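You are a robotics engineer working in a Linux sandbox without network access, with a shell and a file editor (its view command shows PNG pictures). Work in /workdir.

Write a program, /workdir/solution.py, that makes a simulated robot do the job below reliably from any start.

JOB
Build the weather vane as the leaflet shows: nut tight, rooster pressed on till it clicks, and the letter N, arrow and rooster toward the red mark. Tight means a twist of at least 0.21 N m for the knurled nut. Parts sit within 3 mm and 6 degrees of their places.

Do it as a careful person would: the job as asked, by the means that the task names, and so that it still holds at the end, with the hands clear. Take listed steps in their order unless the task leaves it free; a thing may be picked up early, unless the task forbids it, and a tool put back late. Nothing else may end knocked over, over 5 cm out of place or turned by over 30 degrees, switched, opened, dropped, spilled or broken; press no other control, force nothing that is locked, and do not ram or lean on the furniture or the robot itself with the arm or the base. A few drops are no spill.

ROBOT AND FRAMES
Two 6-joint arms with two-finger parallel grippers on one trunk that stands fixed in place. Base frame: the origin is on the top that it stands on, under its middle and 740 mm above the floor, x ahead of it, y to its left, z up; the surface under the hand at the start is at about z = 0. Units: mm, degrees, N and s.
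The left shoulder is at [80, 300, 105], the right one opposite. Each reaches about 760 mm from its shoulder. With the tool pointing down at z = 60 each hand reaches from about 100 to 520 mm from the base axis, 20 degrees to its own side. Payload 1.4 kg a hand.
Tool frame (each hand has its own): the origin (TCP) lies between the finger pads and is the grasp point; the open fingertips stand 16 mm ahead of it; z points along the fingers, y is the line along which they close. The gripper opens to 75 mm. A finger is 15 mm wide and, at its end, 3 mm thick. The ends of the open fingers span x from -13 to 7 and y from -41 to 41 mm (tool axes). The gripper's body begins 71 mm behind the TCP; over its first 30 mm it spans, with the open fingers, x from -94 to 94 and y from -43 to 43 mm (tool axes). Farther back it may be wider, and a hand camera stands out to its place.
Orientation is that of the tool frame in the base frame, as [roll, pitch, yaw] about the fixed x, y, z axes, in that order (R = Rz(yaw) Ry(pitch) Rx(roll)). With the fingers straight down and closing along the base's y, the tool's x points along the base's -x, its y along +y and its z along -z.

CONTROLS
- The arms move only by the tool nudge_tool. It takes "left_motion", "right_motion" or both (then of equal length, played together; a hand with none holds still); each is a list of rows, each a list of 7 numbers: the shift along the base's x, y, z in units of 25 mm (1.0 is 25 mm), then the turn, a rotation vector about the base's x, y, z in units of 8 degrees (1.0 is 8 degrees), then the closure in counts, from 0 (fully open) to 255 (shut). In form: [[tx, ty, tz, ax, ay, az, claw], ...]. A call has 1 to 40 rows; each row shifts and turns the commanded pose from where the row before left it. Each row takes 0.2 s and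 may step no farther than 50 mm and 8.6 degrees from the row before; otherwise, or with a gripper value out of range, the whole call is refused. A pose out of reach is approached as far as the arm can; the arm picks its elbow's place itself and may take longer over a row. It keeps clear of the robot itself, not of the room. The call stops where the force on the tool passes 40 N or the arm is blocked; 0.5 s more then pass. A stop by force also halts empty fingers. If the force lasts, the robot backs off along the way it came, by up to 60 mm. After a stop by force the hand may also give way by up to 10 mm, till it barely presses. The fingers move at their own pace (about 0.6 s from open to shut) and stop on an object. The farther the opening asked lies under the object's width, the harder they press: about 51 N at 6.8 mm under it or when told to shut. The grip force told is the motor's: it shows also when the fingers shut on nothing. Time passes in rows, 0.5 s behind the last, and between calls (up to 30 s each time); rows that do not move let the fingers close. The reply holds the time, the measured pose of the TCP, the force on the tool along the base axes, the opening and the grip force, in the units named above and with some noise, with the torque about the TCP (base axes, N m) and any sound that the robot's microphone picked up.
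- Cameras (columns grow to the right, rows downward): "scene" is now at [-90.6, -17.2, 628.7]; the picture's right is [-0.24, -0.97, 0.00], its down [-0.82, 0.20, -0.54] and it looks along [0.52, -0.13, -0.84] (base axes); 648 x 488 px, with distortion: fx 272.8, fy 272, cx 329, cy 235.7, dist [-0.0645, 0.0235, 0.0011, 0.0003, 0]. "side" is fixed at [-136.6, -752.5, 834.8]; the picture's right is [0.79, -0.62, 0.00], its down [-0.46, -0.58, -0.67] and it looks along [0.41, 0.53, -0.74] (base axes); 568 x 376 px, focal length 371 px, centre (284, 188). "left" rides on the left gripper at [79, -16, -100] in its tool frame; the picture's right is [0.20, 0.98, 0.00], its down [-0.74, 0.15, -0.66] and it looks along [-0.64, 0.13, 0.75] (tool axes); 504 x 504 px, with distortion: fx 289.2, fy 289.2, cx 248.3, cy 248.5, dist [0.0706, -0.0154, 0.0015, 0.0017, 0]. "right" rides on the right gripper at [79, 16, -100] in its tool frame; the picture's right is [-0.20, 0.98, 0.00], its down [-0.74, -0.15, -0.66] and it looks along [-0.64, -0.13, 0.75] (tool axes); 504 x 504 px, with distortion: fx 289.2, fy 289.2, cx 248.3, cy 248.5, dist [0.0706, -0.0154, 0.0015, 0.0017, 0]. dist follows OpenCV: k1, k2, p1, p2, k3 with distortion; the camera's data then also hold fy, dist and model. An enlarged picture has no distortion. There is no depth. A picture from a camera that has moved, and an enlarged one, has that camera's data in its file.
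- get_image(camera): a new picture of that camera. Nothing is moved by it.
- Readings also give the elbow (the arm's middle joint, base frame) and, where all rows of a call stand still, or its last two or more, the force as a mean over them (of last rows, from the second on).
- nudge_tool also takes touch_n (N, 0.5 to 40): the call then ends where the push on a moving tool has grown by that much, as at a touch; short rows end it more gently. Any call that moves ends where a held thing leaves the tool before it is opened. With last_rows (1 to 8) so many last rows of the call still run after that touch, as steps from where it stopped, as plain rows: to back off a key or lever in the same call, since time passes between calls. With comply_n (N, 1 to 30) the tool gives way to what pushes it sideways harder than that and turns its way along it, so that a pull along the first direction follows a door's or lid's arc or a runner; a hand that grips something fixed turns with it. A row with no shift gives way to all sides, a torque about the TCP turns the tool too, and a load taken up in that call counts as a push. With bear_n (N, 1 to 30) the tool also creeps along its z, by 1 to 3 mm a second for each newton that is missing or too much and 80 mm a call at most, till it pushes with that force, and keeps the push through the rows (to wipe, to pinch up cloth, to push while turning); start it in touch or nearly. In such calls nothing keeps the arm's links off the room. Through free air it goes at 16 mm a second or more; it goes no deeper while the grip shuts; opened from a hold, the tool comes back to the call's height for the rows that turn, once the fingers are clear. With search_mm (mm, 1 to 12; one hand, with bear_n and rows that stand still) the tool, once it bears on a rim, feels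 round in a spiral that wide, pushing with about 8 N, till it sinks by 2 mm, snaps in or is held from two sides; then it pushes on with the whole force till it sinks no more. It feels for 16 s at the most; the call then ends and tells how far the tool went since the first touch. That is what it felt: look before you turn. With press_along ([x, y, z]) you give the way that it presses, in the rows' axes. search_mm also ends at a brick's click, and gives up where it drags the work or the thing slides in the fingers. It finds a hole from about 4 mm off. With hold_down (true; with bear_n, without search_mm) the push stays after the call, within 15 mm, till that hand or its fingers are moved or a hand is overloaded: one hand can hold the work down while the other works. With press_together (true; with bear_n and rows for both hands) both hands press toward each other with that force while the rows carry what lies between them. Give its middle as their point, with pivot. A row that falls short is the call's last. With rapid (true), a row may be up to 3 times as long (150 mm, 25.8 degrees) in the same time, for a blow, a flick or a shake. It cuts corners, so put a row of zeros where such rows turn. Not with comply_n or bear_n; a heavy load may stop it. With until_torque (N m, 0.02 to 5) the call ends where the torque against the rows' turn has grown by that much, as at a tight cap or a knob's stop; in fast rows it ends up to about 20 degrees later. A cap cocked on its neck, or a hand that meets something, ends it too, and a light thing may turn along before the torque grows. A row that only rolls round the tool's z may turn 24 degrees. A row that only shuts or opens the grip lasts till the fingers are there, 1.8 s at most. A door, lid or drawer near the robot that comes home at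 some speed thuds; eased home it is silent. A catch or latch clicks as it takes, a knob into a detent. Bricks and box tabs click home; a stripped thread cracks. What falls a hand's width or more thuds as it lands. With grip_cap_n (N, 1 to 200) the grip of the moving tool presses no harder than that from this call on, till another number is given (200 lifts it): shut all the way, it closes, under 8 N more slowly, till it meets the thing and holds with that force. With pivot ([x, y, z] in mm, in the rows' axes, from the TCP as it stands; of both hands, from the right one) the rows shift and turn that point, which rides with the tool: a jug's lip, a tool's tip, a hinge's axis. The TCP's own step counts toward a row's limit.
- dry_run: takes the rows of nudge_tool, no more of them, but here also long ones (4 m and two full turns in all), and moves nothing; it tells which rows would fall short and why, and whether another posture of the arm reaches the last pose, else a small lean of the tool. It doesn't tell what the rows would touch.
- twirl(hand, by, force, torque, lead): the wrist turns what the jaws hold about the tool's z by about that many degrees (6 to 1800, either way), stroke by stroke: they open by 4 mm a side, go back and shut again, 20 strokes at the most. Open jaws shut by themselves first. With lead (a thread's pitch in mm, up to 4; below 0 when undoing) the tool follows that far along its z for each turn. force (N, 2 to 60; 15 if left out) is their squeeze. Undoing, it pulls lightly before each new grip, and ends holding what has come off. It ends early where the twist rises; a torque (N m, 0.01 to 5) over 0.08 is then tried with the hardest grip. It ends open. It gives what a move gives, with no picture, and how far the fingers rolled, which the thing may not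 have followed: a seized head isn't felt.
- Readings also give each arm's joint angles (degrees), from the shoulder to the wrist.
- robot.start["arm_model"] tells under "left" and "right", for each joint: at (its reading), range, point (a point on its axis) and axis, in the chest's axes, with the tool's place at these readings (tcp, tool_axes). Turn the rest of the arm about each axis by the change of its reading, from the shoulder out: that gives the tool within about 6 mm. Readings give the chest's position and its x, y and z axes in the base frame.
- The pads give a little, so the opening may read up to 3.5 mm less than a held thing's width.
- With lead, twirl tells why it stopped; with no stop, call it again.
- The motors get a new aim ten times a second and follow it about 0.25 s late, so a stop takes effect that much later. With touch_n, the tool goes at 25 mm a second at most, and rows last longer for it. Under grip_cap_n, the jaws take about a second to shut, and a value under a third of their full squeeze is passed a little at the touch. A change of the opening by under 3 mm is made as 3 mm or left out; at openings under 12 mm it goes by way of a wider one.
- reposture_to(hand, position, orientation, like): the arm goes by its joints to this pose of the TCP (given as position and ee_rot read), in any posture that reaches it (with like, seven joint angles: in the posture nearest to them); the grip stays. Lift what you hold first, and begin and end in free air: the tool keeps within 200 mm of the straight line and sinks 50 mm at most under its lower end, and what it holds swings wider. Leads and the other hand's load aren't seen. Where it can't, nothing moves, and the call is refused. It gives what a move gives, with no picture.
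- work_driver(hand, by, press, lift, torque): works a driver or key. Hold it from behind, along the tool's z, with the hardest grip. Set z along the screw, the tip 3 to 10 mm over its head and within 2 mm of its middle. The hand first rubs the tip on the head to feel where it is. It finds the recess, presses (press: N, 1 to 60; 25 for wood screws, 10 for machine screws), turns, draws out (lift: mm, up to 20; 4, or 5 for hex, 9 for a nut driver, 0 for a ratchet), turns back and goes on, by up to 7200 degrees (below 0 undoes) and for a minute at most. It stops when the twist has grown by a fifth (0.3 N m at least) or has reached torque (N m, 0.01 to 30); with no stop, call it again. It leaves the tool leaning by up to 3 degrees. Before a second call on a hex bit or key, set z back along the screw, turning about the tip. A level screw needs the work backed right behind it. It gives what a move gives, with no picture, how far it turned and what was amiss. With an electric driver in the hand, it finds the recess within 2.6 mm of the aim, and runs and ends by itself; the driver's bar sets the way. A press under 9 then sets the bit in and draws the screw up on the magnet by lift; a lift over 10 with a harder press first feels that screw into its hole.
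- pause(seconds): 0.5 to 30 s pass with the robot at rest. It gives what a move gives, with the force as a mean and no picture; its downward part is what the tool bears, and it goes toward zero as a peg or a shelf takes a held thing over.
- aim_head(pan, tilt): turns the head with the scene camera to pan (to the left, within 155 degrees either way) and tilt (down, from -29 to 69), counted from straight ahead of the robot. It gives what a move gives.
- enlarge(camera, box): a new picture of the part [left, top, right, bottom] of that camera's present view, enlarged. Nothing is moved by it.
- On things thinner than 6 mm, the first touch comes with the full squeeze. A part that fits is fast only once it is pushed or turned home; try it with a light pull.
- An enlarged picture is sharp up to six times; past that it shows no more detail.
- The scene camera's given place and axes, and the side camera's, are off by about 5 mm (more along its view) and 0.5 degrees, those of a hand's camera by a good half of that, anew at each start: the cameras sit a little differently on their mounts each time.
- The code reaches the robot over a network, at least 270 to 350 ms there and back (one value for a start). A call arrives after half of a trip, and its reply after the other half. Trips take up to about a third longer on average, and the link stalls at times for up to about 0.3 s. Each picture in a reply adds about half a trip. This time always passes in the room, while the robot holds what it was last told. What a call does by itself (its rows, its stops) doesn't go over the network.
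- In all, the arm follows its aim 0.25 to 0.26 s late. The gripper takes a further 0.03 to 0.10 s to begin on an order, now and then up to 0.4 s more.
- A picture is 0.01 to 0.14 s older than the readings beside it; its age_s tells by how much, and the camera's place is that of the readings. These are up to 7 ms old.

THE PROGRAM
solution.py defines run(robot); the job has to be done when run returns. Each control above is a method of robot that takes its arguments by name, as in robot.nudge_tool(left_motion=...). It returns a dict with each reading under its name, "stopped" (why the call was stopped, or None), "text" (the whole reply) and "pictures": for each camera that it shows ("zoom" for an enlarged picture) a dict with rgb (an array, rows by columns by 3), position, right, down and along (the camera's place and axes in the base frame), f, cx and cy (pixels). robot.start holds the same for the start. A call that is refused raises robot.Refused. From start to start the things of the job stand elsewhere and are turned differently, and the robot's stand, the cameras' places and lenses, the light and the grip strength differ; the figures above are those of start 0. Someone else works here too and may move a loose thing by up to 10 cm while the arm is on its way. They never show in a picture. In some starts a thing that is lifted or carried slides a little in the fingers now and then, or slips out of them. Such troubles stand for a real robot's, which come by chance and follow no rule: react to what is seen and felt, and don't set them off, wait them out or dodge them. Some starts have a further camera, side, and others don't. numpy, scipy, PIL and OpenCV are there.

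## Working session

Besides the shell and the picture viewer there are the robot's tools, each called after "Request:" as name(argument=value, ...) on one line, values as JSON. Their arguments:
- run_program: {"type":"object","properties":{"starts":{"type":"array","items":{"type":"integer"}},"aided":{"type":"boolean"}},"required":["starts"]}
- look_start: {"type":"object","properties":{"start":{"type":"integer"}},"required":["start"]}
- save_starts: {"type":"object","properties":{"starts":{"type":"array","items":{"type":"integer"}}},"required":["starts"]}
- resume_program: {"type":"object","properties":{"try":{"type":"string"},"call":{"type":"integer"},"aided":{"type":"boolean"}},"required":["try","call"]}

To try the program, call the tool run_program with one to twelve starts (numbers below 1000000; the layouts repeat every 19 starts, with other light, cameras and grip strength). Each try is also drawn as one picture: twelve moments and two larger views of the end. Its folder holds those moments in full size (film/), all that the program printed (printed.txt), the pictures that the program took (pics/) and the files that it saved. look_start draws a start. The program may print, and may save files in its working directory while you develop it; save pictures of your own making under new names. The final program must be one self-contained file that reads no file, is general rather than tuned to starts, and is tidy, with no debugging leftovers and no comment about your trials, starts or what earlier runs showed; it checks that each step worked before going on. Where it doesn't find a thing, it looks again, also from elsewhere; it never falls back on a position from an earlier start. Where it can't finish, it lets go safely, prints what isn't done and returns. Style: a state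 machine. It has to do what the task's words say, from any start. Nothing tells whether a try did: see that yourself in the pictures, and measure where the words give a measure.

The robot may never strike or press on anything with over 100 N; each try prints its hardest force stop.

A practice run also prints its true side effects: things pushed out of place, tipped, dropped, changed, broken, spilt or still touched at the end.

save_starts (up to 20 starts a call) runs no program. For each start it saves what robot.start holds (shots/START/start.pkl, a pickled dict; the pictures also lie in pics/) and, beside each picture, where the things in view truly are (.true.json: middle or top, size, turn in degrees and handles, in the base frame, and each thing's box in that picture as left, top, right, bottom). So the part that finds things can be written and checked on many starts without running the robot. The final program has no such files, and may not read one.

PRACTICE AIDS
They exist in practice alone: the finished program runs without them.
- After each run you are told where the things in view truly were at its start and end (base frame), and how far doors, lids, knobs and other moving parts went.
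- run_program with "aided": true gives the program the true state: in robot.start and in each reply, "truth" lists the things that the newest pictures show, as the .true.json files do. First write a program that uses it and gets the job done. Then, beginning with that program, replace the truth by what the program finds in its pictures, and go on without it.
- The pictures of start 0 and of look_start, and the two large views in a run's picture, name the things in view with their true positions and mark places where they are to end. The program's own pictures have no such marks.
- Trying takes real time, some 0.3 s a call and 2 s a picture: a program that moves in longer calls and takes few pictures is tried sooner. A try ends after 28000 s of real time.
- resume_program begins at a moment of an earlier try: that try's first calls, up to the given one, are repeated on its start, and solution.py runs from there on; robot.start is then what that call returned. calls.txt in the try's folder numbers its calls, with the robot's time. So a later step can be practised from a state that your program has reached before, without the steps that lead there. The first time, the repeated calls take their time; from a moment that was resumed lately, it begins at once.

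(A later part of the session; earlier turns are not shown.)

```bash
cd /workdir; cat src/s60_skills.py src/s70_job.py
```

```text
# ---------------------------------------------------------------- picking and placing

SLID = np.array([2.5, 0.5, 2.5, 1.5, 4, 1.5])  # how far a thing may slide between the fingers, in the tool's axes
NUDGED = np.array([4, 4, 0.5, 1, 1, 4])
ASKEW = np.array([1, 1, 4, 3, 3, 5])
SWUNG = np.array([0, 0, 0, 0, 0, 12])
LOOSE = {"arrow": SWUNG, "holder": NUDGED}
WEIGHTS = {"mast": 2.3}  # N


def borne(rig, host):
    return [thing for thing in rig.things.values() if thing.parent is host]


def around(rig, host, thing, doubt):
    """The doubts with which to look at a thing and, before it, at its host, at what bears that and at what else that bears."""
    others = host.bearers()[-2:] + borne(rig, host) if isinstance(host, Thing) else []
    return {**{other: LOOSE.get(other.name) for other in others if other is not thing}, thing: doubt}


def reach_for(rig, thing, leg):
    """Brings the open fingers round a part, looking on the way, since it may have been moved."""
    arm, camera, (symmetry, skew) = leg.arm, rig.cameras[leg.arm.hand], leg.side
    tool, opening = spin(skew) @ leg.hold.tool, leg.hold.opening + 1.5 * abs(skew)
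    thing.pass_to(thing.parent, symmetry)
    planned, in_hand = thing.pose(), isinstance(thing.parent, Arm)
    doubt = SLID if in_hand else NUDGED + TIPPY.get(thing.name, 0)

    def look_again():
        if thing not in look(rig, camera, around(rig, thing.parent, thing, doubt), thing.points(), 20):
            thing.lost = not in_hand
            raise Trouble(f"the {thing.name} is not where it was")
        if norm(thing.pose()[:3, 3] - planned[:3, 3]) > 15:
            raise Trouble(f"the {thing.name} has moved")

    rig.travel(arm, planned @ tool @ STANDOFF, opening, stop_short=True)
    if not rig.in_view(camera, thing):
        for _ in views_of(rig, arm, thing.points(), (0, 25, 220)):
            look_again()
        rig.travel(arm, thing.pose() @ tool @ STANDOFF, opening)
    for stages in ((50, 24), (0,)):
        if rig.in_view(camera, thing):
            look_again()
        rig.glide(arm, *[thing.pose() @ tool @ shift(z=-back) for back in stages], mm=12)
    rig.settle(arm, thing.pose() @ tool, 1.4)


def take(rig, thing, leg):
    """Shuts the fingers, which centre and square the part, and lifts it free or has the other hand let go of it."""
    arm, hold = leg.arm, leg.hold
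    rig.grip(arm, 0, grip_cap_n=200)
    if abs(arm.gap - hold.width + 1.2) > 3.3:
        rig.grip(arm, hold.opening)
        raise Trouble(f"the fingers missed the {thing.name}")
    parent, anchor = thing.parent, thing.relative()
    if isinstance(parent, Thing):
        rig.unsettle(parent)
    thing.pass_to(arm, spin(leg.side[1]))
    arm.load, arm.grasp = thing, arm.gap
    squared = 0 if thing.shape.sphere else 1
    rig.belief.loosen(thing.name, (0.7, 3, 0.7, 1 + 2 * squared, 1.5, 1 + 2 * squared), thing.anchor[:3, :3].T)
    rig.belief.learn(lambda: thing.relative() @ hold.tool, np.eye(4), np.diag([0, 2, 0, 2 * squared, 0, 2 * squared]))
    if isinstance(parent, Arm):
        withdraw(rig, parent, 16, 50)
    elif not draw_up(rig, arm, thing.entry + 16, WEIGHTS.get(thing.name, 0.5)):
        arm.load = None
        thing.put(parent, anchor, ON_TABLE / 4, thing.entry)
        rig.grip(arm, hold.opening)
        raise Trouble(f"the {thing.name} is stuck")


def withdraw(rig, arm, spare=13, back=35):
    """Opens the fingers a little and takes them straight back."""
    arm.load = None
    rig.grip(arm, arm.gap + spare)
    rig.glide(arm, arm.pose() @ shift(z=-back), mm=10)


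def draw_up(rig, arm, height, weight):
    """Lifts the held part straight up; the joints' aims lead for its weight, since a sagging wrist wedges it in its slot."""
    start, point = arm.read, arm.load.relative()[:3, 3]
    joints = backward(arm.hand, np.array([shift(z=rise) @ start for rise in np.r_[0, np.arange(0, height, 3), height]]))
    for pull in (weight, weight + 2.5):
        way = [forward(arm.hand, q - give(arm.hand, q, point) * pull) for q in joints]
        rig.play(arm, way[:2] + eased(way[1:], 8, 3))
        if norm(arm.read[:3, 3] - start[:3, 3] - height * UP) < 7.5 + 2 * (pull - weight):
            return True
        rig.play(arm, eased([way[-1], way[0], start], 8, 3))
    return False


def look_at_load(rig, arm):
    """Finds how the part lies in the fingers, where it may have slid."""
    return any(look(rig, rig.cameras[arm.hand], {arm.load: SLID * wide}, margin=12 * wide) for wide in (1, 3))


def goal_of(leg, rise, aside=(0, 0)):
    """The tool's pose when the held part is this far above its seat."""
    return leg.berth.pose() @ spin(leg.turn) @ shift(*aside, rise) @ leg.berth.rest @ inverse(leg.arm.load.relative())


def offset(leg):
    """Where the held part is, counted from its seat."""
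    return carry(inverse(leg.berth.pose() @ spin(leg.turn)), leg.arm.load.pose()[:3, 3]) - leg.berth.rest[:3, 3]


def watch(rig, leg):
    """Sends the other hand to where its camera sees the berth across this hand's line of sight; returns the cameras."""
    arm, berth = leg.arm, leg.berth
    points = carry(berth.pose(), circle(12, berth.mouth()) + np.arange(-2, 6)[:, None] * UP * 3)
    along = bearing_of(points.mean(0) - rig.cameras[arm.hand].pose()[:3, 3])
    options = grid(range(-180, 180, 15), (20, 32, 44, 55, 65), (170, 220, 280, 350, 430))
    costs = 2.5 * np.cos((options[:, 0] - along) * DEG) ** 2 + np.abs(options[:, 1] - 48) / 40 + options[:, 2] / 200
    low = goal_of(leg, berth.shortfall(leg.hold))
    camera = go_to_see(rig, rig.other(arm), points, options, costs, backward(arm.hand, np.array([low, low @ STANDOFF])))
    return [camera or head_on(rig, points.mean(0)), rig.cameras[arm.hand]]


def head_on(rig, point):
    rig.note(rig.robot.aim_head(pan=float(bearing_of(point - rig.cameras["scene"].pose()[:3, 3])), tilt=45))
    return rig.cameras["scene"]


def inspect(rig, leg, cameras):
    """Looks at the held part together with what it goes on; the mast, where it is hidden, shows by what sits on it."""
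    thing, host = leg.arm.load, leg.berth.host
    points = carry(thing.pose(), np.vstack([circle(15, -35), circle(15, 40)]))
    seen, marks = set(), {host, *borne(rig, host)} if leg.berth.threaded() else {host}
    for wide in (1, 3):
        for camera in cameras if wide == 1 else cameras + [head_on(rig, points.mean(0))]:
            seen.update(look(rig, camera, around(rig, host, thing, SLID * wide), points, 20 * wide))
        if thing in seen and seen & marks:
            return
    raise Trouble(f"the {host.name if thing in seen else thing.name} is not to be seen")


def near_side(leg):
    """An offset toward the wrist: the chamfer on that side steers the soft arm, whereas the one beyond would lock it."""
    wrist = links(leg.arm.hand, leg.arm.true_joints())[2][0]
    return 2.0 * unit(carry(inverse(leg.berth.pose() @ spin(leg.turn)), wrist) - leg.berth.entry * UP)[:2]


def line_up(rig, leg, cameras, rise, aside):
    """Brings the held part down to this height over its seat, step by step, until it is seen to be in line."""
    arm = leg.arm
    for _ in range(6):
        inspect(rig, leg, cameras)
        at, off = offset(leg), difference(goal_of(leg, rise, aside), arm.pose())
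        if norm(at[:2] - aside) < 1.2 and abs(at[2] - rise) < 2.5 and norm(off[3:]) < 1.5:
            break
        rig.settle(arm, goal_of(leg, rise + 3 * (norm(at[:2] - aside) > 3), aside), tries=3)


def lower(rig, leg, aside=np.zeros(2)):
    """Takes the part down as far as the hand can go, or until it touches; the offset ends once it is in."""
    rises = np.linspace(offset(leg)[2], leg.berth.shortfall(leg.hold) - 2, 9)[1:]
    shares = np.clip((rises - leg.berth.entry + 12) / 6, 0, 1)
    rig.push(leg.arm, *[goal_of(leg, rise, aside * share) for rise, share in zip(rises, shares)], mm=5, touch_n=15)
    if leg.berth.host:
        rig.unsettle(leg.berth.host)


def lift_clear(rig, arm, berth, above=HOVER):
    """Lifts the held part straight up if it is in or on the berth."""
    at = arm.load.pose()[:3, 3] - berth.place()[:3, 3]
    if norm(at[:2]) < 25 and at[2] < berth.entry + above - 2:
        rig.glide(arm, *[shift(z=rise) @ arm.pose() for rise in np.linspace(0, berth.entry + above - at[2], 5)], mm=8)


def let_go(rig, leg):
    rig.relax(leg.arm)
    leg.berth.receive(leg.arm.load, leg.turn)
    withdraw(rig, leg.arm)


def confirm(rig, thing, cameras):
    """Whether a part is seen where it has been put: by these cameras, or else from other places."""
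    def others():
        yield head_on(rig, thing.pose()[:3, 3])
        for arm in rig.arms.values():
            park(rig, rig.other(arm))
            yield from views_of(rig, arm, thing.points(), (-40, 35, 200), (40, 35, 200))

    doubt = ASKEW + LOOSE.get(thing.name, 0) if thing.parent else NUDGED + TIPPY.get(thing.name, 0)
    doubts = around(rig, thing.parent, thing, doubt)
    return any(thing in look(rig, camera, doubts, thing.points(), 20, 0.6) for camera in itertools.chain(cameras, others()))


# ---------------------------------------------------------------- the job

DITHER = np.array([(0, 0), (0, 0), (1.5, 0), (-1.5, 0), (0, 1.5), (0, -1.5)])
MOST_TRIES = 14  # for one step of the leaflet; then the part is put away


class Job:
    """The state machine: each state does one step, checks it, and returns the next state."""

    def __init__(self, robot):
        self.rig, self.todo = Rig(robot), list(PARTS.values())
        self.home = self.survey  # where to go on after a setback
        self.tries, self.shunned, self.hitches = 0, [], 0
        self.leg = self.origin = self.cameras = self.spot = None
        for name, slot in SLOTS.items():
            self.rig.things[name].put(self.rig.things["holder"], slot, IN_SLOT, PARTS[name].entry)

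    def run(self, state):
        while state:
            try:
                state = state()
            except (Trouble, self.rig.robot.Refused) as trouble:
                print(f"{state.__name__}: {trouble}")
                self.tries += 1
                state = None if state in (self.give_up, self.finish) else self.recover

    @property
    def part(self):
        return self.todo[0]

    @property
    def thing(self):
        return self.rig.things[self.part.name]

    def goal(self):
        """The part's place; the arrow may go on at any heading."""
        part = self.part
        turns = {turn: abs(wrap(turn)) / 180 for turn in ANY_TURN} if part.name == "arrow" else dict.fromkeys(part.same, 0)
        return Berth(self.rig.things[part.host], part.seat, part.entry, turns, True)

    def way(self):
        return Way(self.rig, self.part, self.shunned)

    def seated(self):
        if self.thing.parent is not self.rig.things[self.part.host]:
            return False
        if self.part.name == "rooster":
            return self.rig.clicked
        off = inverse(self.part.seat) @ self.thing.relative()
        return norm(off[:2, 3]) < 3 and lean(off) < 6 and off[2, 3] < (6 if self.part.name == "nut" else 3)

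    def wake(self):
        for arm in self.rig.arms.values():
            at = arm.pose()[:3, 3]
            self.rig.glide(arm, tool_pose(at + 20 * UP), tool_pose((at[0] - 20, at[1], 270), 0, 35))
        return self.survey

    def survey(self):
        search(self.rig, [self.rig.things[name] for name in PATTERNS])
        calibrate(self.rig)
        self.home = self.choose
        return self.choose

    def choose(self):
        """Decides what the part at hand needs next."""
        if self.tries > MOST_TRIES:
            return self.give_up
        if not self.thing.known():
            return self.find
        if self.seated():
            return {"nut": self.tighten, "rooster": self.point}.get(self.part.name, self.next_step)
        self.tries += 1
        if self.part.name == "rooster" and not isinstance(self.thing.parent, Arm):
            return self.offer_arrow
        return self.pick

    def find(self):
        """Looks for a lost part in the berths near where it was lost, and then all over the table."""
        rig, thing, holder = self.rig, self.thing, self.rig.things["holder"]
        leg = self.leg or Leg()
        cameras = [rig.cameras[leg.arm.hand]] if leg.arm else []
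        berths = [(berth, turn) for berth, turn in ((leg.berth, leg.turn), (self.origin, 0))
                  if berth and berth.host and norm((berth.pose()[:3, 3] - self.spot)[:2]) < 30]
        if thing.parent is holder:
            holder.lost = True
            search(rig, [holder], cameras)
        for berth, turn in berths:
            berth.receive(thing, turn)
            if confirm(rig, thing, []):
                return self.choose
        thing.forget()
        hunt(rig, self.part, self.spot, cameras)
        return self.choose

    def offer_arrow(self):
        """Turns the arrow to where the rooster can best be brought to it."""
        arrow, least, best = self.rig.things["arrow"], np.inf, 0
        anchor, way = arrow.anchor, self.way()
        for turn in sorted(range(-180, 180, 15), key=abs):
            arrow.anchor, effort = anchor @ spin(turn), (turn != 0) * 0.5 + abs(turn) / 200
            if (cost := way.first_leg(self.goal(), least - effort).cost + effort) < least:
                least, best = cost, turn
        arrow.anchor = anchor
        swing(self.rig, arrow_heading(self.rig) + best, 3.5)
        return self.pick

    def pick(self):
        rig, thing = self.rig, self.thing
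        self.spot, in_hand = thing.pose()[:3, 3], isinstance(thing.parent, Arm)
        self.origin = None if in_hand else Berth(thing.parent, thing.relative(), thing.entry, {0: 0})
        if not (leg := self.way().next_leg(self.goal())):
            thing.lost = not in_hand
            raise Trouble(f"no hand can bring the {thing.name} to its place")
        self.leg = leg
        if not in_hand:
            park(rig, rig.other(leg.arm))
        reach_for(rig, thing, self.leg)
        take(rig, thing, self.leg)
        self.hitches = 0
        return self.carry

    def carry(self):
        """Takes the part over its berth or, where this hold does not serve for that, over a resting place."""
        rig, arm = self.rig, self.leg.arm
        wanted = [self.leg.berth] if self.hitches < 2 and self.tries <= MOST_TRIES else []
        look_at_load(rig, arm)
        self.leg = plan_placing(rig, self.leg, itertools.chain(wanted, resting_places(rig, self.part, True)))
        park(rig, rig.other(arm))
        rig.travel(arm, goal_of(self.leg, self.leg.berth.entry + HOVER))
        if self.leg.berth.aloft:
            return self.choose
        self.cameras = watch(rig, self.leg) if self.leg.berth.host else [rig.cameras[arm.hand]]
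        return self.insert if self.leg.berth.host else self.set_down

    def set_down(self):
        look_at_load(self.rig, self.leg.arm)
        self.rig.settle(self.leg.arm, goal_of(self.leg, 6))
        lower(self.rig, self.leg)
        return self.release

    def insert(self):
        """Lines the part up and lowers it until it is seen to have gone in."""
        rig, leg, berth = self.rig, self.leg, self.leg.berth
        rig.clicked = False
        for aside in near_side(leg) + DITHER:
            line_up(rig, leg, self.cameras, berth.entry + 4, aside)
            lower(rig, leg, aside)
            inspect(rig, leg, self.cameras)
            if rig.clicked or norm(offset(leg)[:2]) < 3.5 and offset(leg)[2] < berth.deep_enough(leg.hold):
                return self.click if berth.final and self.part.name == "rooster" else self.release
            rig.relax(leg.arm)
            lift_clear(rig, leg.arm, berth, 7)
        raise Trouble(f"the {self.part.name} does not go in")

    def click(self):
        press(self.rig, self.leg.arm)
        if not self.rig.clicked:
            raise Trouble("the rooster did not click")
        return self.release

    def release(self):
        self.spot = self.thing.pose()[:3, 3]
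        let_go(self.rig, self.leg)
        return self.check

    def check(self):
        if not confirm(self.rig, self.thing, self.cameras):
            self.thing.forget()
            raise Trouble(f"the {self.thing.name} is not where it was put")
        return self.choose

    def tighten(self):
        tighten(self.rig)
        return self.next_step

    def point(self):
        """Turns the arrow to the red mark, and makes sure that it stays there when the hands have left."""
        self.thing.put(self.thing.parent, self.part.seat, np.full(6, 0.4), self.part.entry)
        swing(self.rig, 0, 1.8)
        self.finish()
        if not confirm(self.rig, self.rig.things["arrow"], []) or abs(arrow_heading(self.rig)) > 3.2:
            raise Trouble("the arrow does not point to the red mark")
        return self.next_step

    def next_step(self):
        self.todo.pop(0)
        self.tries, self.shunned, self.leg = 0, [], None
        return self.choose if self.todo else self.finish

    def finish(self):
        for arm in self.rig.arms.values():
            park(self.rig, arm)

    def recover(self):
        """Gets the arms out of any push, and goes on with what they still hold."""
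        if self.tries > MOST_TRIES + 4:
            return self.give_up
        for arm in self.rig.arms.values():
            if arm.load and not arm.holding():
                self.spot = arm.load.pose()[:3, 3]
                arm.load.forget()
                arm.load = None
            self.rig.relax(arm)
        if not self.leg:
            return self.home
        self.shunned.append(self.leg)
        self.hitches += 1
        if not self.leg.arm.load:
            return self.home
        if self.rig.clicked and self.part.name == "rooster":
            return self.release
        for berth in filter(None, (self.origin, self.leg.berth)):
            lift_clear(self.rig, self.leg.arm, berth)
        return self.carry

    def give_up(self):
        """Says what remains to be done; a part that could not be put away is lowered until it touches, and let go."""
        print("Not done:", ", ".join(part.name for part in self.todo))
        for arm in self.rig.arms.values():
            if arm.load:
                self.rig.glide(arm, shift(z=-arm.load.points()[:, 2].min()) @ arm.pose(), mm=5, touch_n=10)
                self.rig.relax(arm)
                withdraw(self.rig, arm)
        return self.finish


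def run(robot):
    job = Job(robot)
    job.run(job.wake)
```

```bash
cd /workdir; cat src/s65_turn.py; cat dev/harness.py; cat dev/mk.sh kl.sh
```

```text
# ---------------------------------------------------------------- tightening the nut

NUT_SEAT, NUT_PITCH = 135.7, 1.25
NUT_HOLDS = holds("nut", heights(9), [0], range(14, 54, 4), [12], 30.7, 14, 30)
TIGHT = 0.38  # N m beyond the arm's friction


def plan_strokes(rig):
    """The arm, the hold and the ends of the longest arc through which a hand can turn the nut."""
    mast, turns = rig.things["mast"], np.arange(0, 360, 5)
    solids = rig.solids(mast, rig.things["nut"], rig.things["small ball"])
    best, most = None, 0
    for arm, hold in itertools.product(rig.arms.values(), NUT_HOLDS):
        low, high = (about(mast.pose() @ shift(z=z), turns, hold.tool) for z in (NUT_SEAT, NUT_SEAT + 8))
        clear = Space(arm.hand, round(hold.opening), solids).clearance(backward(arm.hand, low))
        good = (np.minimum(arm.room(low), arm.room(high)) > 5) & (clear > 8)
        length = -5
        for k in range(2 * len(turns)):
            length = length + 5 if good[k % len(turns)] else -5
            if length >= 40 and (worth := min(length, 130) - 40 * hold.cost) > most:
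                spare = max(length - 110, 0) / 2
                best, most = (arm, hold, 5 * k - spare, 5 * k - length + spare), worth
    if best is None:
        raise Trouble("no hand can turn the nut")
    return best


class Wrench:
    """A hand that turns the nut clockwise, stroke by stroke, from the first angle to the last."""

    def __init__(self, rig):
        self.rig, self.nut, self.mast = rig, rig.things["nut"], rig.things["mast"]
        self.arm, self.hold, self.first, self.last = plan_strokes(rig)
        self.friction = [0.05]

    def height(self):
        return self.nut.relative()[2, 3]

    def arc(self, *angles):
        return about(self.mast.pose() @ shift(z=self.height()), np.linspace(angles[0], angles[-1], 16), self.hold.tool)

    def angle(self):
        middle = (self.first + self.last) / 2
        return middle + wrap(heading(inverse(self.mast.pose()) @ self.arm.pose() @ inverse(self.hold.tool)) - middle)

    def look(self):
        self.rig.unsettle(self.mast)
        self.nut.put(self.mast, shift(z=self.height()), (0.4, 0.4, 1.5, 1, 1, 1), MAST_TIP - NUT_SEAT)
        doubts = {self.mast: None, self.rig.things["small ball"]: None, self.nut: ASKEW}
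        return self.nut in look(self.rig, self.rig.cameras[self.arm.hand], doubts, self.nut.points(), 30)

    def come(self):
        middle = (self.first + self.last) / 2
        park(self.rig, self.rig.other(self.arm))
        self.rig.travel(self.arm, self.arc(middle)[0] @ shift(z=-35), self.hold.opening)
        if not self.look():
            self.nut.lost = True
            raise Trouble("the nut is not to be seen on the mast")
        self.rig.glide(self.arm, self.arc(middle)[0], mm=10)

    def open_at(self, angle):
        self.rig.grip(self.arm, self.hold.opening)
        self.rig.glide(self.arm, *self.arc(self.angle(), angle), mm=30, degrees=8)

    def shut(self, force):
        self.rig.grip(self.arm, 0, grip_cap_n=force)
        if abs(self.arm.gap - self.hold.width + 1) > 4:
            self.rig.grip(self.arm, self.hold.opening)
            raise Trouble("the fingers missed the nut")

    def stroke(self, sink):
        """One light stroke that bears down a little; tells whether the nut resisted."""
        self.shut(30)
        poses = [shift(z=-sink * min(k / 5, 1)) @ where for k, where in enumerate(self.arc(self.first, self.last))]
        stopped = self.rig.push(self.arm, *poses, degrees=7, until_torque=0.15)["stopped"]
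        self.nut.anchor = shift(z=NUT_PITCH * (self.angle() - self.first) / 360) @ self.nut.anchor
        if not stopped:
            self.friction.append(self.arm.torque[2])
        return bool(stopped)

    def pull(self):
        """Turns on in small steps with the hardest grip; returns the greatest twist that the nut took."""
        self.rig.settle(self.arm, self.arc(self.first)[0], 1)
        self.shut(200)
        friction, most = max(np.median(self.friction), 0), 0
        for angle in np.arange(self.first - 3, self.last, -3):
            self.rig.play(self.arm, [self.arm.reading_for(self.arc(angle)[0])] * 3)
            most = max(most, self.arm.torque[2] - friction)
            if most > TIGHT or self.arm.torque[2] - friction < most - 0.12:
                break
        self.rig.relax(self.arm)
        return most

    def leave(self):
        self.open_at((self.first + self.last) / 2)
        self.rig.glide(self.arm, self.arm.pose() @ shift(z=-35), mm=10)


def tighten(rig):
    wrench, pulls = Wrench(rig), []
    wrench.come()
    resisted, turned = False, 0
    while turned < 12 * 360:
        wrench.open_at(wrench.first)
        if resisted or turned % 500 < wrench.first - wrench.last:
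            wrench.look()
        if resisted and wrench.height() < NUT_SEAT + 1.8:
            pulls.append(wrench.pull())
            if pulls[-1] > TIGHT or len(pulls) > 2 and max(pulls) > 0.27:
                return wrench.leave()
        else:
            resisted = wrench.stroke(2.5 if wrench.height() > PARTS["nut"].seat[2, 3] - 1 else 0.8)
        turned += wrench.first - wrench.last
    wrench.leave()
    raise Trouble("the nut does not come tight")


# ---------------------------------------------------------------- pressing the rooster on and turning the arrow

def press(rig, arm):
    """Presses the held part straight down, ever harder, until it clicks; the joints' aims lead so that it stays upright."""
    start, force = backward(arm.hand, arm.aim), 0
    lead = give(arm.hand, start, arm.load.relative()[:3, 3])
    while not rig.clicked and force < 30 and joint_room(arm.hand, start + lead * force) > -3:
        rig.play(arm, [forward(arm.hand, start + lead * (force + more)) for more in (0.75, 1.5, 1.5, 1.5)])
        force += 1.5


@functools.lru_cache
def prods(way):
    """Tool poses, in the arrow's frame, at which the shut fingertips touch one of its fins to turn it this way (1 or -1)."""
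    solids = SHAPES["arrow"].solids + [solid.at(PARTS["rooster"].seat) for solid in SHAPES["rooster"].solids]
    balls, found = hand_balls("right", 0), []
    for x, slant, tilt in grid((-88, 102), range(-90, 91, 30), (25, 35, 45, 57, 70)):
        tool = tool_pose((x, 0, 21), 90 * way * np.sign(x) + slant, tilt) @ shift(z=-14)
        tools = about(np.eye(4), -way * np.arange(0, 12, 0.2), tool)
        centres = place_balls(tools[:, :3, 3], tools[:, :3, :3], balls)[..., :3]
        apart = np.min([solid.distance(centres) for solid in solids], 0) - balls[:, 3]
        touch = np.argmax(apart.min(1) > 0)
        if touch and apart[touch, balls[:, 2] < -40].min() > 6:
            found.append(tools[touch])
    return np.array(found)


def plan_swing(rig, angle):
    """The arm and the tool poses of the push that turns the arrow farthest toward this angle."""
    arrow, way = rig.things["arrow"], np.sign(angle)
    turning = [thing for thing in rig.things.values() if arrow in thing.bearers()]
    angles = np.r_[-12 * way, -6 * way, np.linspace(0, angle, int(abs(angle) / 6) + 2)]
    where, still = arrow.pose(), rig.solids(*turning)
    rooms = [still + [solid.at(where @ spin(turn) @ inverse(where)) for thing in turning for solid in thing.solids()]
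             for turn in angles[2:]]
    poses = about(where, angles, prods(way)[:, None])
    best, most = (None, None), 0
    for arm in rig.arms.values():
        slack = np.minimum.accumulate(arm.room(poses), 1)[:, 2:]
        bounds = np.where(slack > 4, np.abs(angles[2:]) + np.minimum(slack, 20), 0)
        for k in np.argsort(-bounds.max(1)):
            if bounds[k].max() <= most:
                break
            joints, clear = backward(arm.hand, poses[k]), np.inf
            for n in np.flatnonzero(bounds[k]):
                clear = min(clear, Space(arm.hand, 0, still).clearance(joints[n + 2])[0],
                            3 * Space(arm.hand, 0, rooms[n]).clearance(joints[n])[0])
                if clear < 12:
                    break
                if n and (worth := bounds[k, n] - max(30 - clear, 0)) > most:
                    best, most = (arm, poses[k, :n + 3]), worth
    return best


def arrow_heading(rig):
    return heading(inverse(rig.things["base"].pose()) @ rig.things["arrow"].pose())


def swing(rig, wanted, slack):
    """Turns the arrow on its pin until its heading on the base is the wanted one."""
    arrow = rig.things["arrow"]
    for _ in range(10):
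        off = wrap(wanted - arrow_heading(rig))
        if abs(off) < slack:
            return
        arm, poses = plan_swing(rig, off)
        if arm is None:
            arm, poses = plan_swing(rig, off - 360 * np.sign(off))
        if arm is None:
            raise Trouble("no hand reaches the arrow")
        park(rig, rig.other(arm))
        tools = inverse(arrow.pose()) @ poses
        rig.travel(arm, poses[0], 0)
        look(rig, rig.cameras[arm.hand], around(rig, arrow.parent, arrow, SWUNG), arrow.points())
        before = arrow.pose()
        rig.settle(arm, before @ tools[1], 1)
        rig.push(arm, *before @ tools[2:], mm=6, degrees=3.5)
        turned = heading(inverse(before) @ arm.pose() @ inverse(tools[2]))
        arrow.put(arrow.parent, arrow.relative() @ spin(turned), (0.5, 0.5, 0.3, 1, 1, 4), arrow.entry)
        rig.unsettle(arrow.parent)
        rig.glide(arm, about(arrow.pose(), [-10 * np.sign(turned)], inverse(arrow.pose()) @ arm.pose())[0], mm=10)
        if not confirm(rig, arrow, [rig.cameras[arm.hand]]):
            raise Trouble("the arrow is not to be seen on the mast")
    raise Trouble("the arrow does not stay at its heading")


"""Logging, overlays and checkpoints for practice runs."""
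from sim2 import *
import lib,sys,os,re
class Proxy:
    def __init__(s,robot,n=0): s.r=robot;s.n=n;s.start=robot.start;s.Refused=robot.Refused;s.last=None;s.verbose=False;s.truth={}
    def __getattr__(s,name):
        def call(**kw):
            r=getattr(s.r,name)(**kw);s.n+=1
            for t in r.get('truth') or []: s.truth[TN.get(t['name'],t['name'])]=t
            if name=='nudge_tool':
                s.last=r;h='left' if 'left_motion' in kw else 'right';rows=np.array(kw[h+'_motion']);opt={k:v for k,v in kw.items() if 'motion' not in k}
                extra=r['text'].split('\n')
                extra=' | '.join(l for l in extra if not l.startswith(('left_','right_','t:','chest','head')) and 'joints allow' not in l)
                LOG('#%d t%.1f %s n%d d%s c%d %s -> p%s F%s M%s gap%.1f/%.0f %s'%(s.n,r['t'],h[0],len(rows),np.round(rows[:,:6].sum(0)*[25,25,25,8,8,8],1),rows[-1,6],opt or '',r[h+'_position'],r.get(h+'_mean force') or r[h+'_contact_force'],r[h+'_torque'],r[h+'_finger_gap'],r[h+'_finger_force'],extra))
            return r
        return call
def LOG(*a):
    with open('log.txt','a') as f: print(re.sub(' +',' ',' '.join(map(str,a))),file=f)
def overlay(view,shape,where,faces,col,im,k=1):
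    e=Edges(view,shape,where,faces,1500)
    for u in e.pixels:
        u=(u+0.5)*k-0.5;cv2.circle(im,(int(u[0]*16),int(u[1]*16)),7,col,-1,cv2.LINE_AA,4)
_M=lib.Match.__init__
CUR={'robot':None}
def _match(self,view,shape,expected,covariance,faces,*a,**k):
    t0=time.process_time();_M(self,view,shape,expected,covariance,faces,*a,**k)
    if CUR['robot'] is None: return
    name=next((n for n,s in SHAPES.items() if s is shape),'other');n=CUR['robot'].n
    if not hasattr(view,'im'): view.im=(255*(view.rgb[...,::-1]/255.)**0.75).astype(np.uint8)
    overlay(view,shape,self.pose,faces,(0,255,0) if self.found>0.55 else (0,0,255),view.im)
    os.makedirs('ov',exist_ok=True);cv2.imwrite('ov/%04d.jpg'%n,view.im,[1,90])
    if self.count:
        os.makedirs('m',exist_ok=True)
        if not os.path.exists('m/%04d.png'%n): cv2.imwrite('m/%04d.png'%n,view.rgb[...,::-1])
        near=faces[(faces[...,2].min(1)<expected[2,3]+150)].astype(np.float32)
        pickle.dump(dict(focal=view.focal,centre=view.centre,name=name,expected=expected,covariance=covariance,faces=near,pose=self.pose,found=self.found),open('m/%04d_%s.pkl'%(n,name),'wb'))
    if self.count: LOG('   @%d %-10s found %.2f n%d off%s sd%s cpu%.1f'%(n,name,self.found,self.count,np.round(difference(self.pose,expected),1),np.round(np.sqrt(np.diag(covariance)),1),time.process_time()-t0))
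lib.Match.__init__=_match
def begin(robot,n=0):
    p=CUR['robot']=Proxy(robot,n);return p
def checkpoint(rig,tag,**more):
    r=rig.robot;rig.robot=None
    pickle.dump((rig,r.n,more),open('ck_%s.pkl'%tag.replace(' ','_'),'wb'));rig.robot=r;LOG('== checkpoint',tag,'call',r.n);print('ck',tag,r.n,end='; ')
def restore(robot,path):
    rig,n,more=pickle.load(open(path,'rb'));rig.robot=begin(robot,n)
    for t in rig.things.values():
        t.shape=SHAPES[t.name]
        if not hasattr(t,'entry'): t.entry=PART[t.name].entry if t.parent else 0
    for a in rig.arms.values():
        if not hasattr(a,'aim'): a.aim=a.read
    return rig,more
def which_start():
    return int(os.path.basename(os.getcwd()).split('start')[1].split('_')[0])

def load_match(f):
    d=pickle.load(open(f,'rb'));rgb=cv2.imread(f[:f.rindex('/')+5]+'.png')[...,::-1]
    d['view']=View(dict(right=(1,0,0),down=(0,1,0),along=(0,0,1),position=(0,0,0),f=d['focal'][0],fy=d['focal'][1],cx=d['centre'][0]+.5,cy=d['centre'][1]+.5,rgb=rgb));d['file']=f
    return d


STATES='wake survey choose find offer_arrow pick carry set_down insert click release check tighten point finish recover give_up inspect_all hand_over'.split()
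def _wrap(name):
    f=getattr(lib.Job,name)
    @functools.wraps(f)
    def g(self):
        r=self.rig.robot;part=self.todo[0].name if self.todo else '-'
        LOG('== %s %s call %d t%.0f real%.0f'%(name,part,r.n,r.last['t'] if r.last else 0,time.time()-T0))
        if name in('choose','tighten','point','recover','insert','finish'):
            self.rig.robot=None;pickle.dump((self,name,r.n),open('ck_%04d_%s_%s.pkl'%(r.n,name,part.replace(' ','')),'wb'));self.rig.robot=r
        try: nxt=f(self)
        except Exception as e:
            LOG('!! TROUBLE',name,part,'call',r.n,repr(e));raise
        if name=='check': LOG('SEAT',part,difference(self.rig.things[part].relative(),self.leg.berth.seat))
        return nxt
    setattr(lib.Job,name,g)
T0=time.time()
lib.MOST_TRIES=6
for _n in STATES:
    if hasattr(lib.Job,_n): _wrap(_n)
def _log_fn(name,after):
    f=getattr(lib,name)
    def g(*a,**k):
        v=f(*a,**k);after(v,*a,**k);return v
    setattr(lib,name,g)
_log_fn('inspect',lambda v,rig,leg,c:LOG('OFF',leg.arm.load.name,difference(inverse(leg.berth.pose()@spin(leg.turn))@leg.arm.load.pose(),np.eye(4)),'grip',difference(leg.arm.load.relative()@leg.hold.tool,np.eye(4))))
def _plan(l): LOG('PLAN',l.hold.name,l.arm.hand,'tilt',tilt_of(l.hold),'w',l.hold.width,'cost %.1f'%l.cost,'turn',l.turn,'skew',l.side and l.side[1],'->',l.berth.host and l.berth.host.name,'final' if l.berth.final else 'aloft' if l.berth.aloft else 'rest',l.berth.place()[:3,3].round())
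_log_fn('reach_for',lambda *a:None)
_rf=lib.reach_for
def _reach(rig,thing,leg): _plan(leg);return _rf(rig,thing,leg)
lib.reach_for=_reach
_log_fn('plan_placing',lambda v,*a:_plan(v))
_log_fn('lay',lambda v,rig,cam,part,spot:LOG('HUNT lay',cam.name,'call',rig.robot.n,spot.round(),'%.2f'%v[0],*(() if v[1] is None else (v[1][:3,3].round(),'up',v[1][2,:3],'yaw %.0f'%heading(v[1])))))
_log_fn('make_sure',lambda v,rig,part,w:LOG('HUNT sure',v,rig.things[part.name].pose()[:3,3].round(1),'up',rig.things[part.name].pose()[2,:3],'low %.1f'%rig.things[part.name].points()[:,2].min()))
_log_fn('look_at_load',lambda v,rig,arm:LOG('LOAD',v,rig.belief[arm.load.name]))
_log_fn('plan_strokes',lambda v,rig:LOG('PLAN strokes',v[0].hand,tilt_of(v[1]),v[2:]))
_log_fn('arrow_heading',lambda v,rig:LOG('HEADING %.1f'%v))
def _wl(name):
    f=getattr(lib.Wrench,name)
    def g(s,*a):
        v=f(s,*a);LOG('NUT',name,v,s.nut.relative()[:3,3],'Mz %.2f'%s.arm.torque[2]);return v
    setattr(lib.Wrench,name,g)
_wl('look');_wl('pull')
def devrun(robot,ck=None,only=None):
    if ck:
        job,name,n=pickle.load(open(ck,'rb'));job.rig.robot=begin(robot,n)
        for t in job.rig.things.values(): t.shape=SHAPES[t.name]
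        job.todo=[PARTS[p.name] for p in job.todo]
        for k,v in dict(tries=0,shunned=[],hitches=0,spot=None).items():
            if not hasattr(job,k): setattr(job,k,v)
        if not hasattr(job.rig,'clicked'): job.rig.clicked=False
        job.home=job.choose
    else: job,name=lib.Job(begin(robot)),'wake'
    if only: job.todo=[PARTS[n] for n in only]
    try: job.run(getattr(job,name))
    except Exception:
        import traceback;print(traceback.format_exc()[-1500:]);LOG(traceback.format_exc())
    print('calls',job.rig.robot.n,'real %d'%(time.time()-T0))
#!/bin/bash
# mk.sh [checkpoint path] : writes the dev stub
if [ -z "$1" ]; then cp /workdir/dev/sol_dev.py /workdir/solution.py; else
cat > /workdir/solution.py <<EOT
import sys;sys.path.insert(0,'/workdir/dev')
from harness import *
def run(robot):
    devrun(robot,'$(realpath $1)')
EOT
fi
#!/bin/bash
# usage: kl.sh RUN [from-call [to-call]] : log lines; without a range only the key lines
L=/workdir/runs/$1/log.txt
if [ -z "$2" ]; then grep -E '^(==|!!|PLAN|SEAT|NUT|HEADING|HUNT|DROP)' $L | grep -vE '^== (release|check|carry|choose|insert)' | cut -c1-150
else awk -v a=$2 -v b=${3:-99999} '{ if ($1 ~ /^[#@][0-9]+$/) n=substr($1,2)+0; if (n>=a && n<=b) print }' $L | cut -c1-${4:-210}; fi
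```

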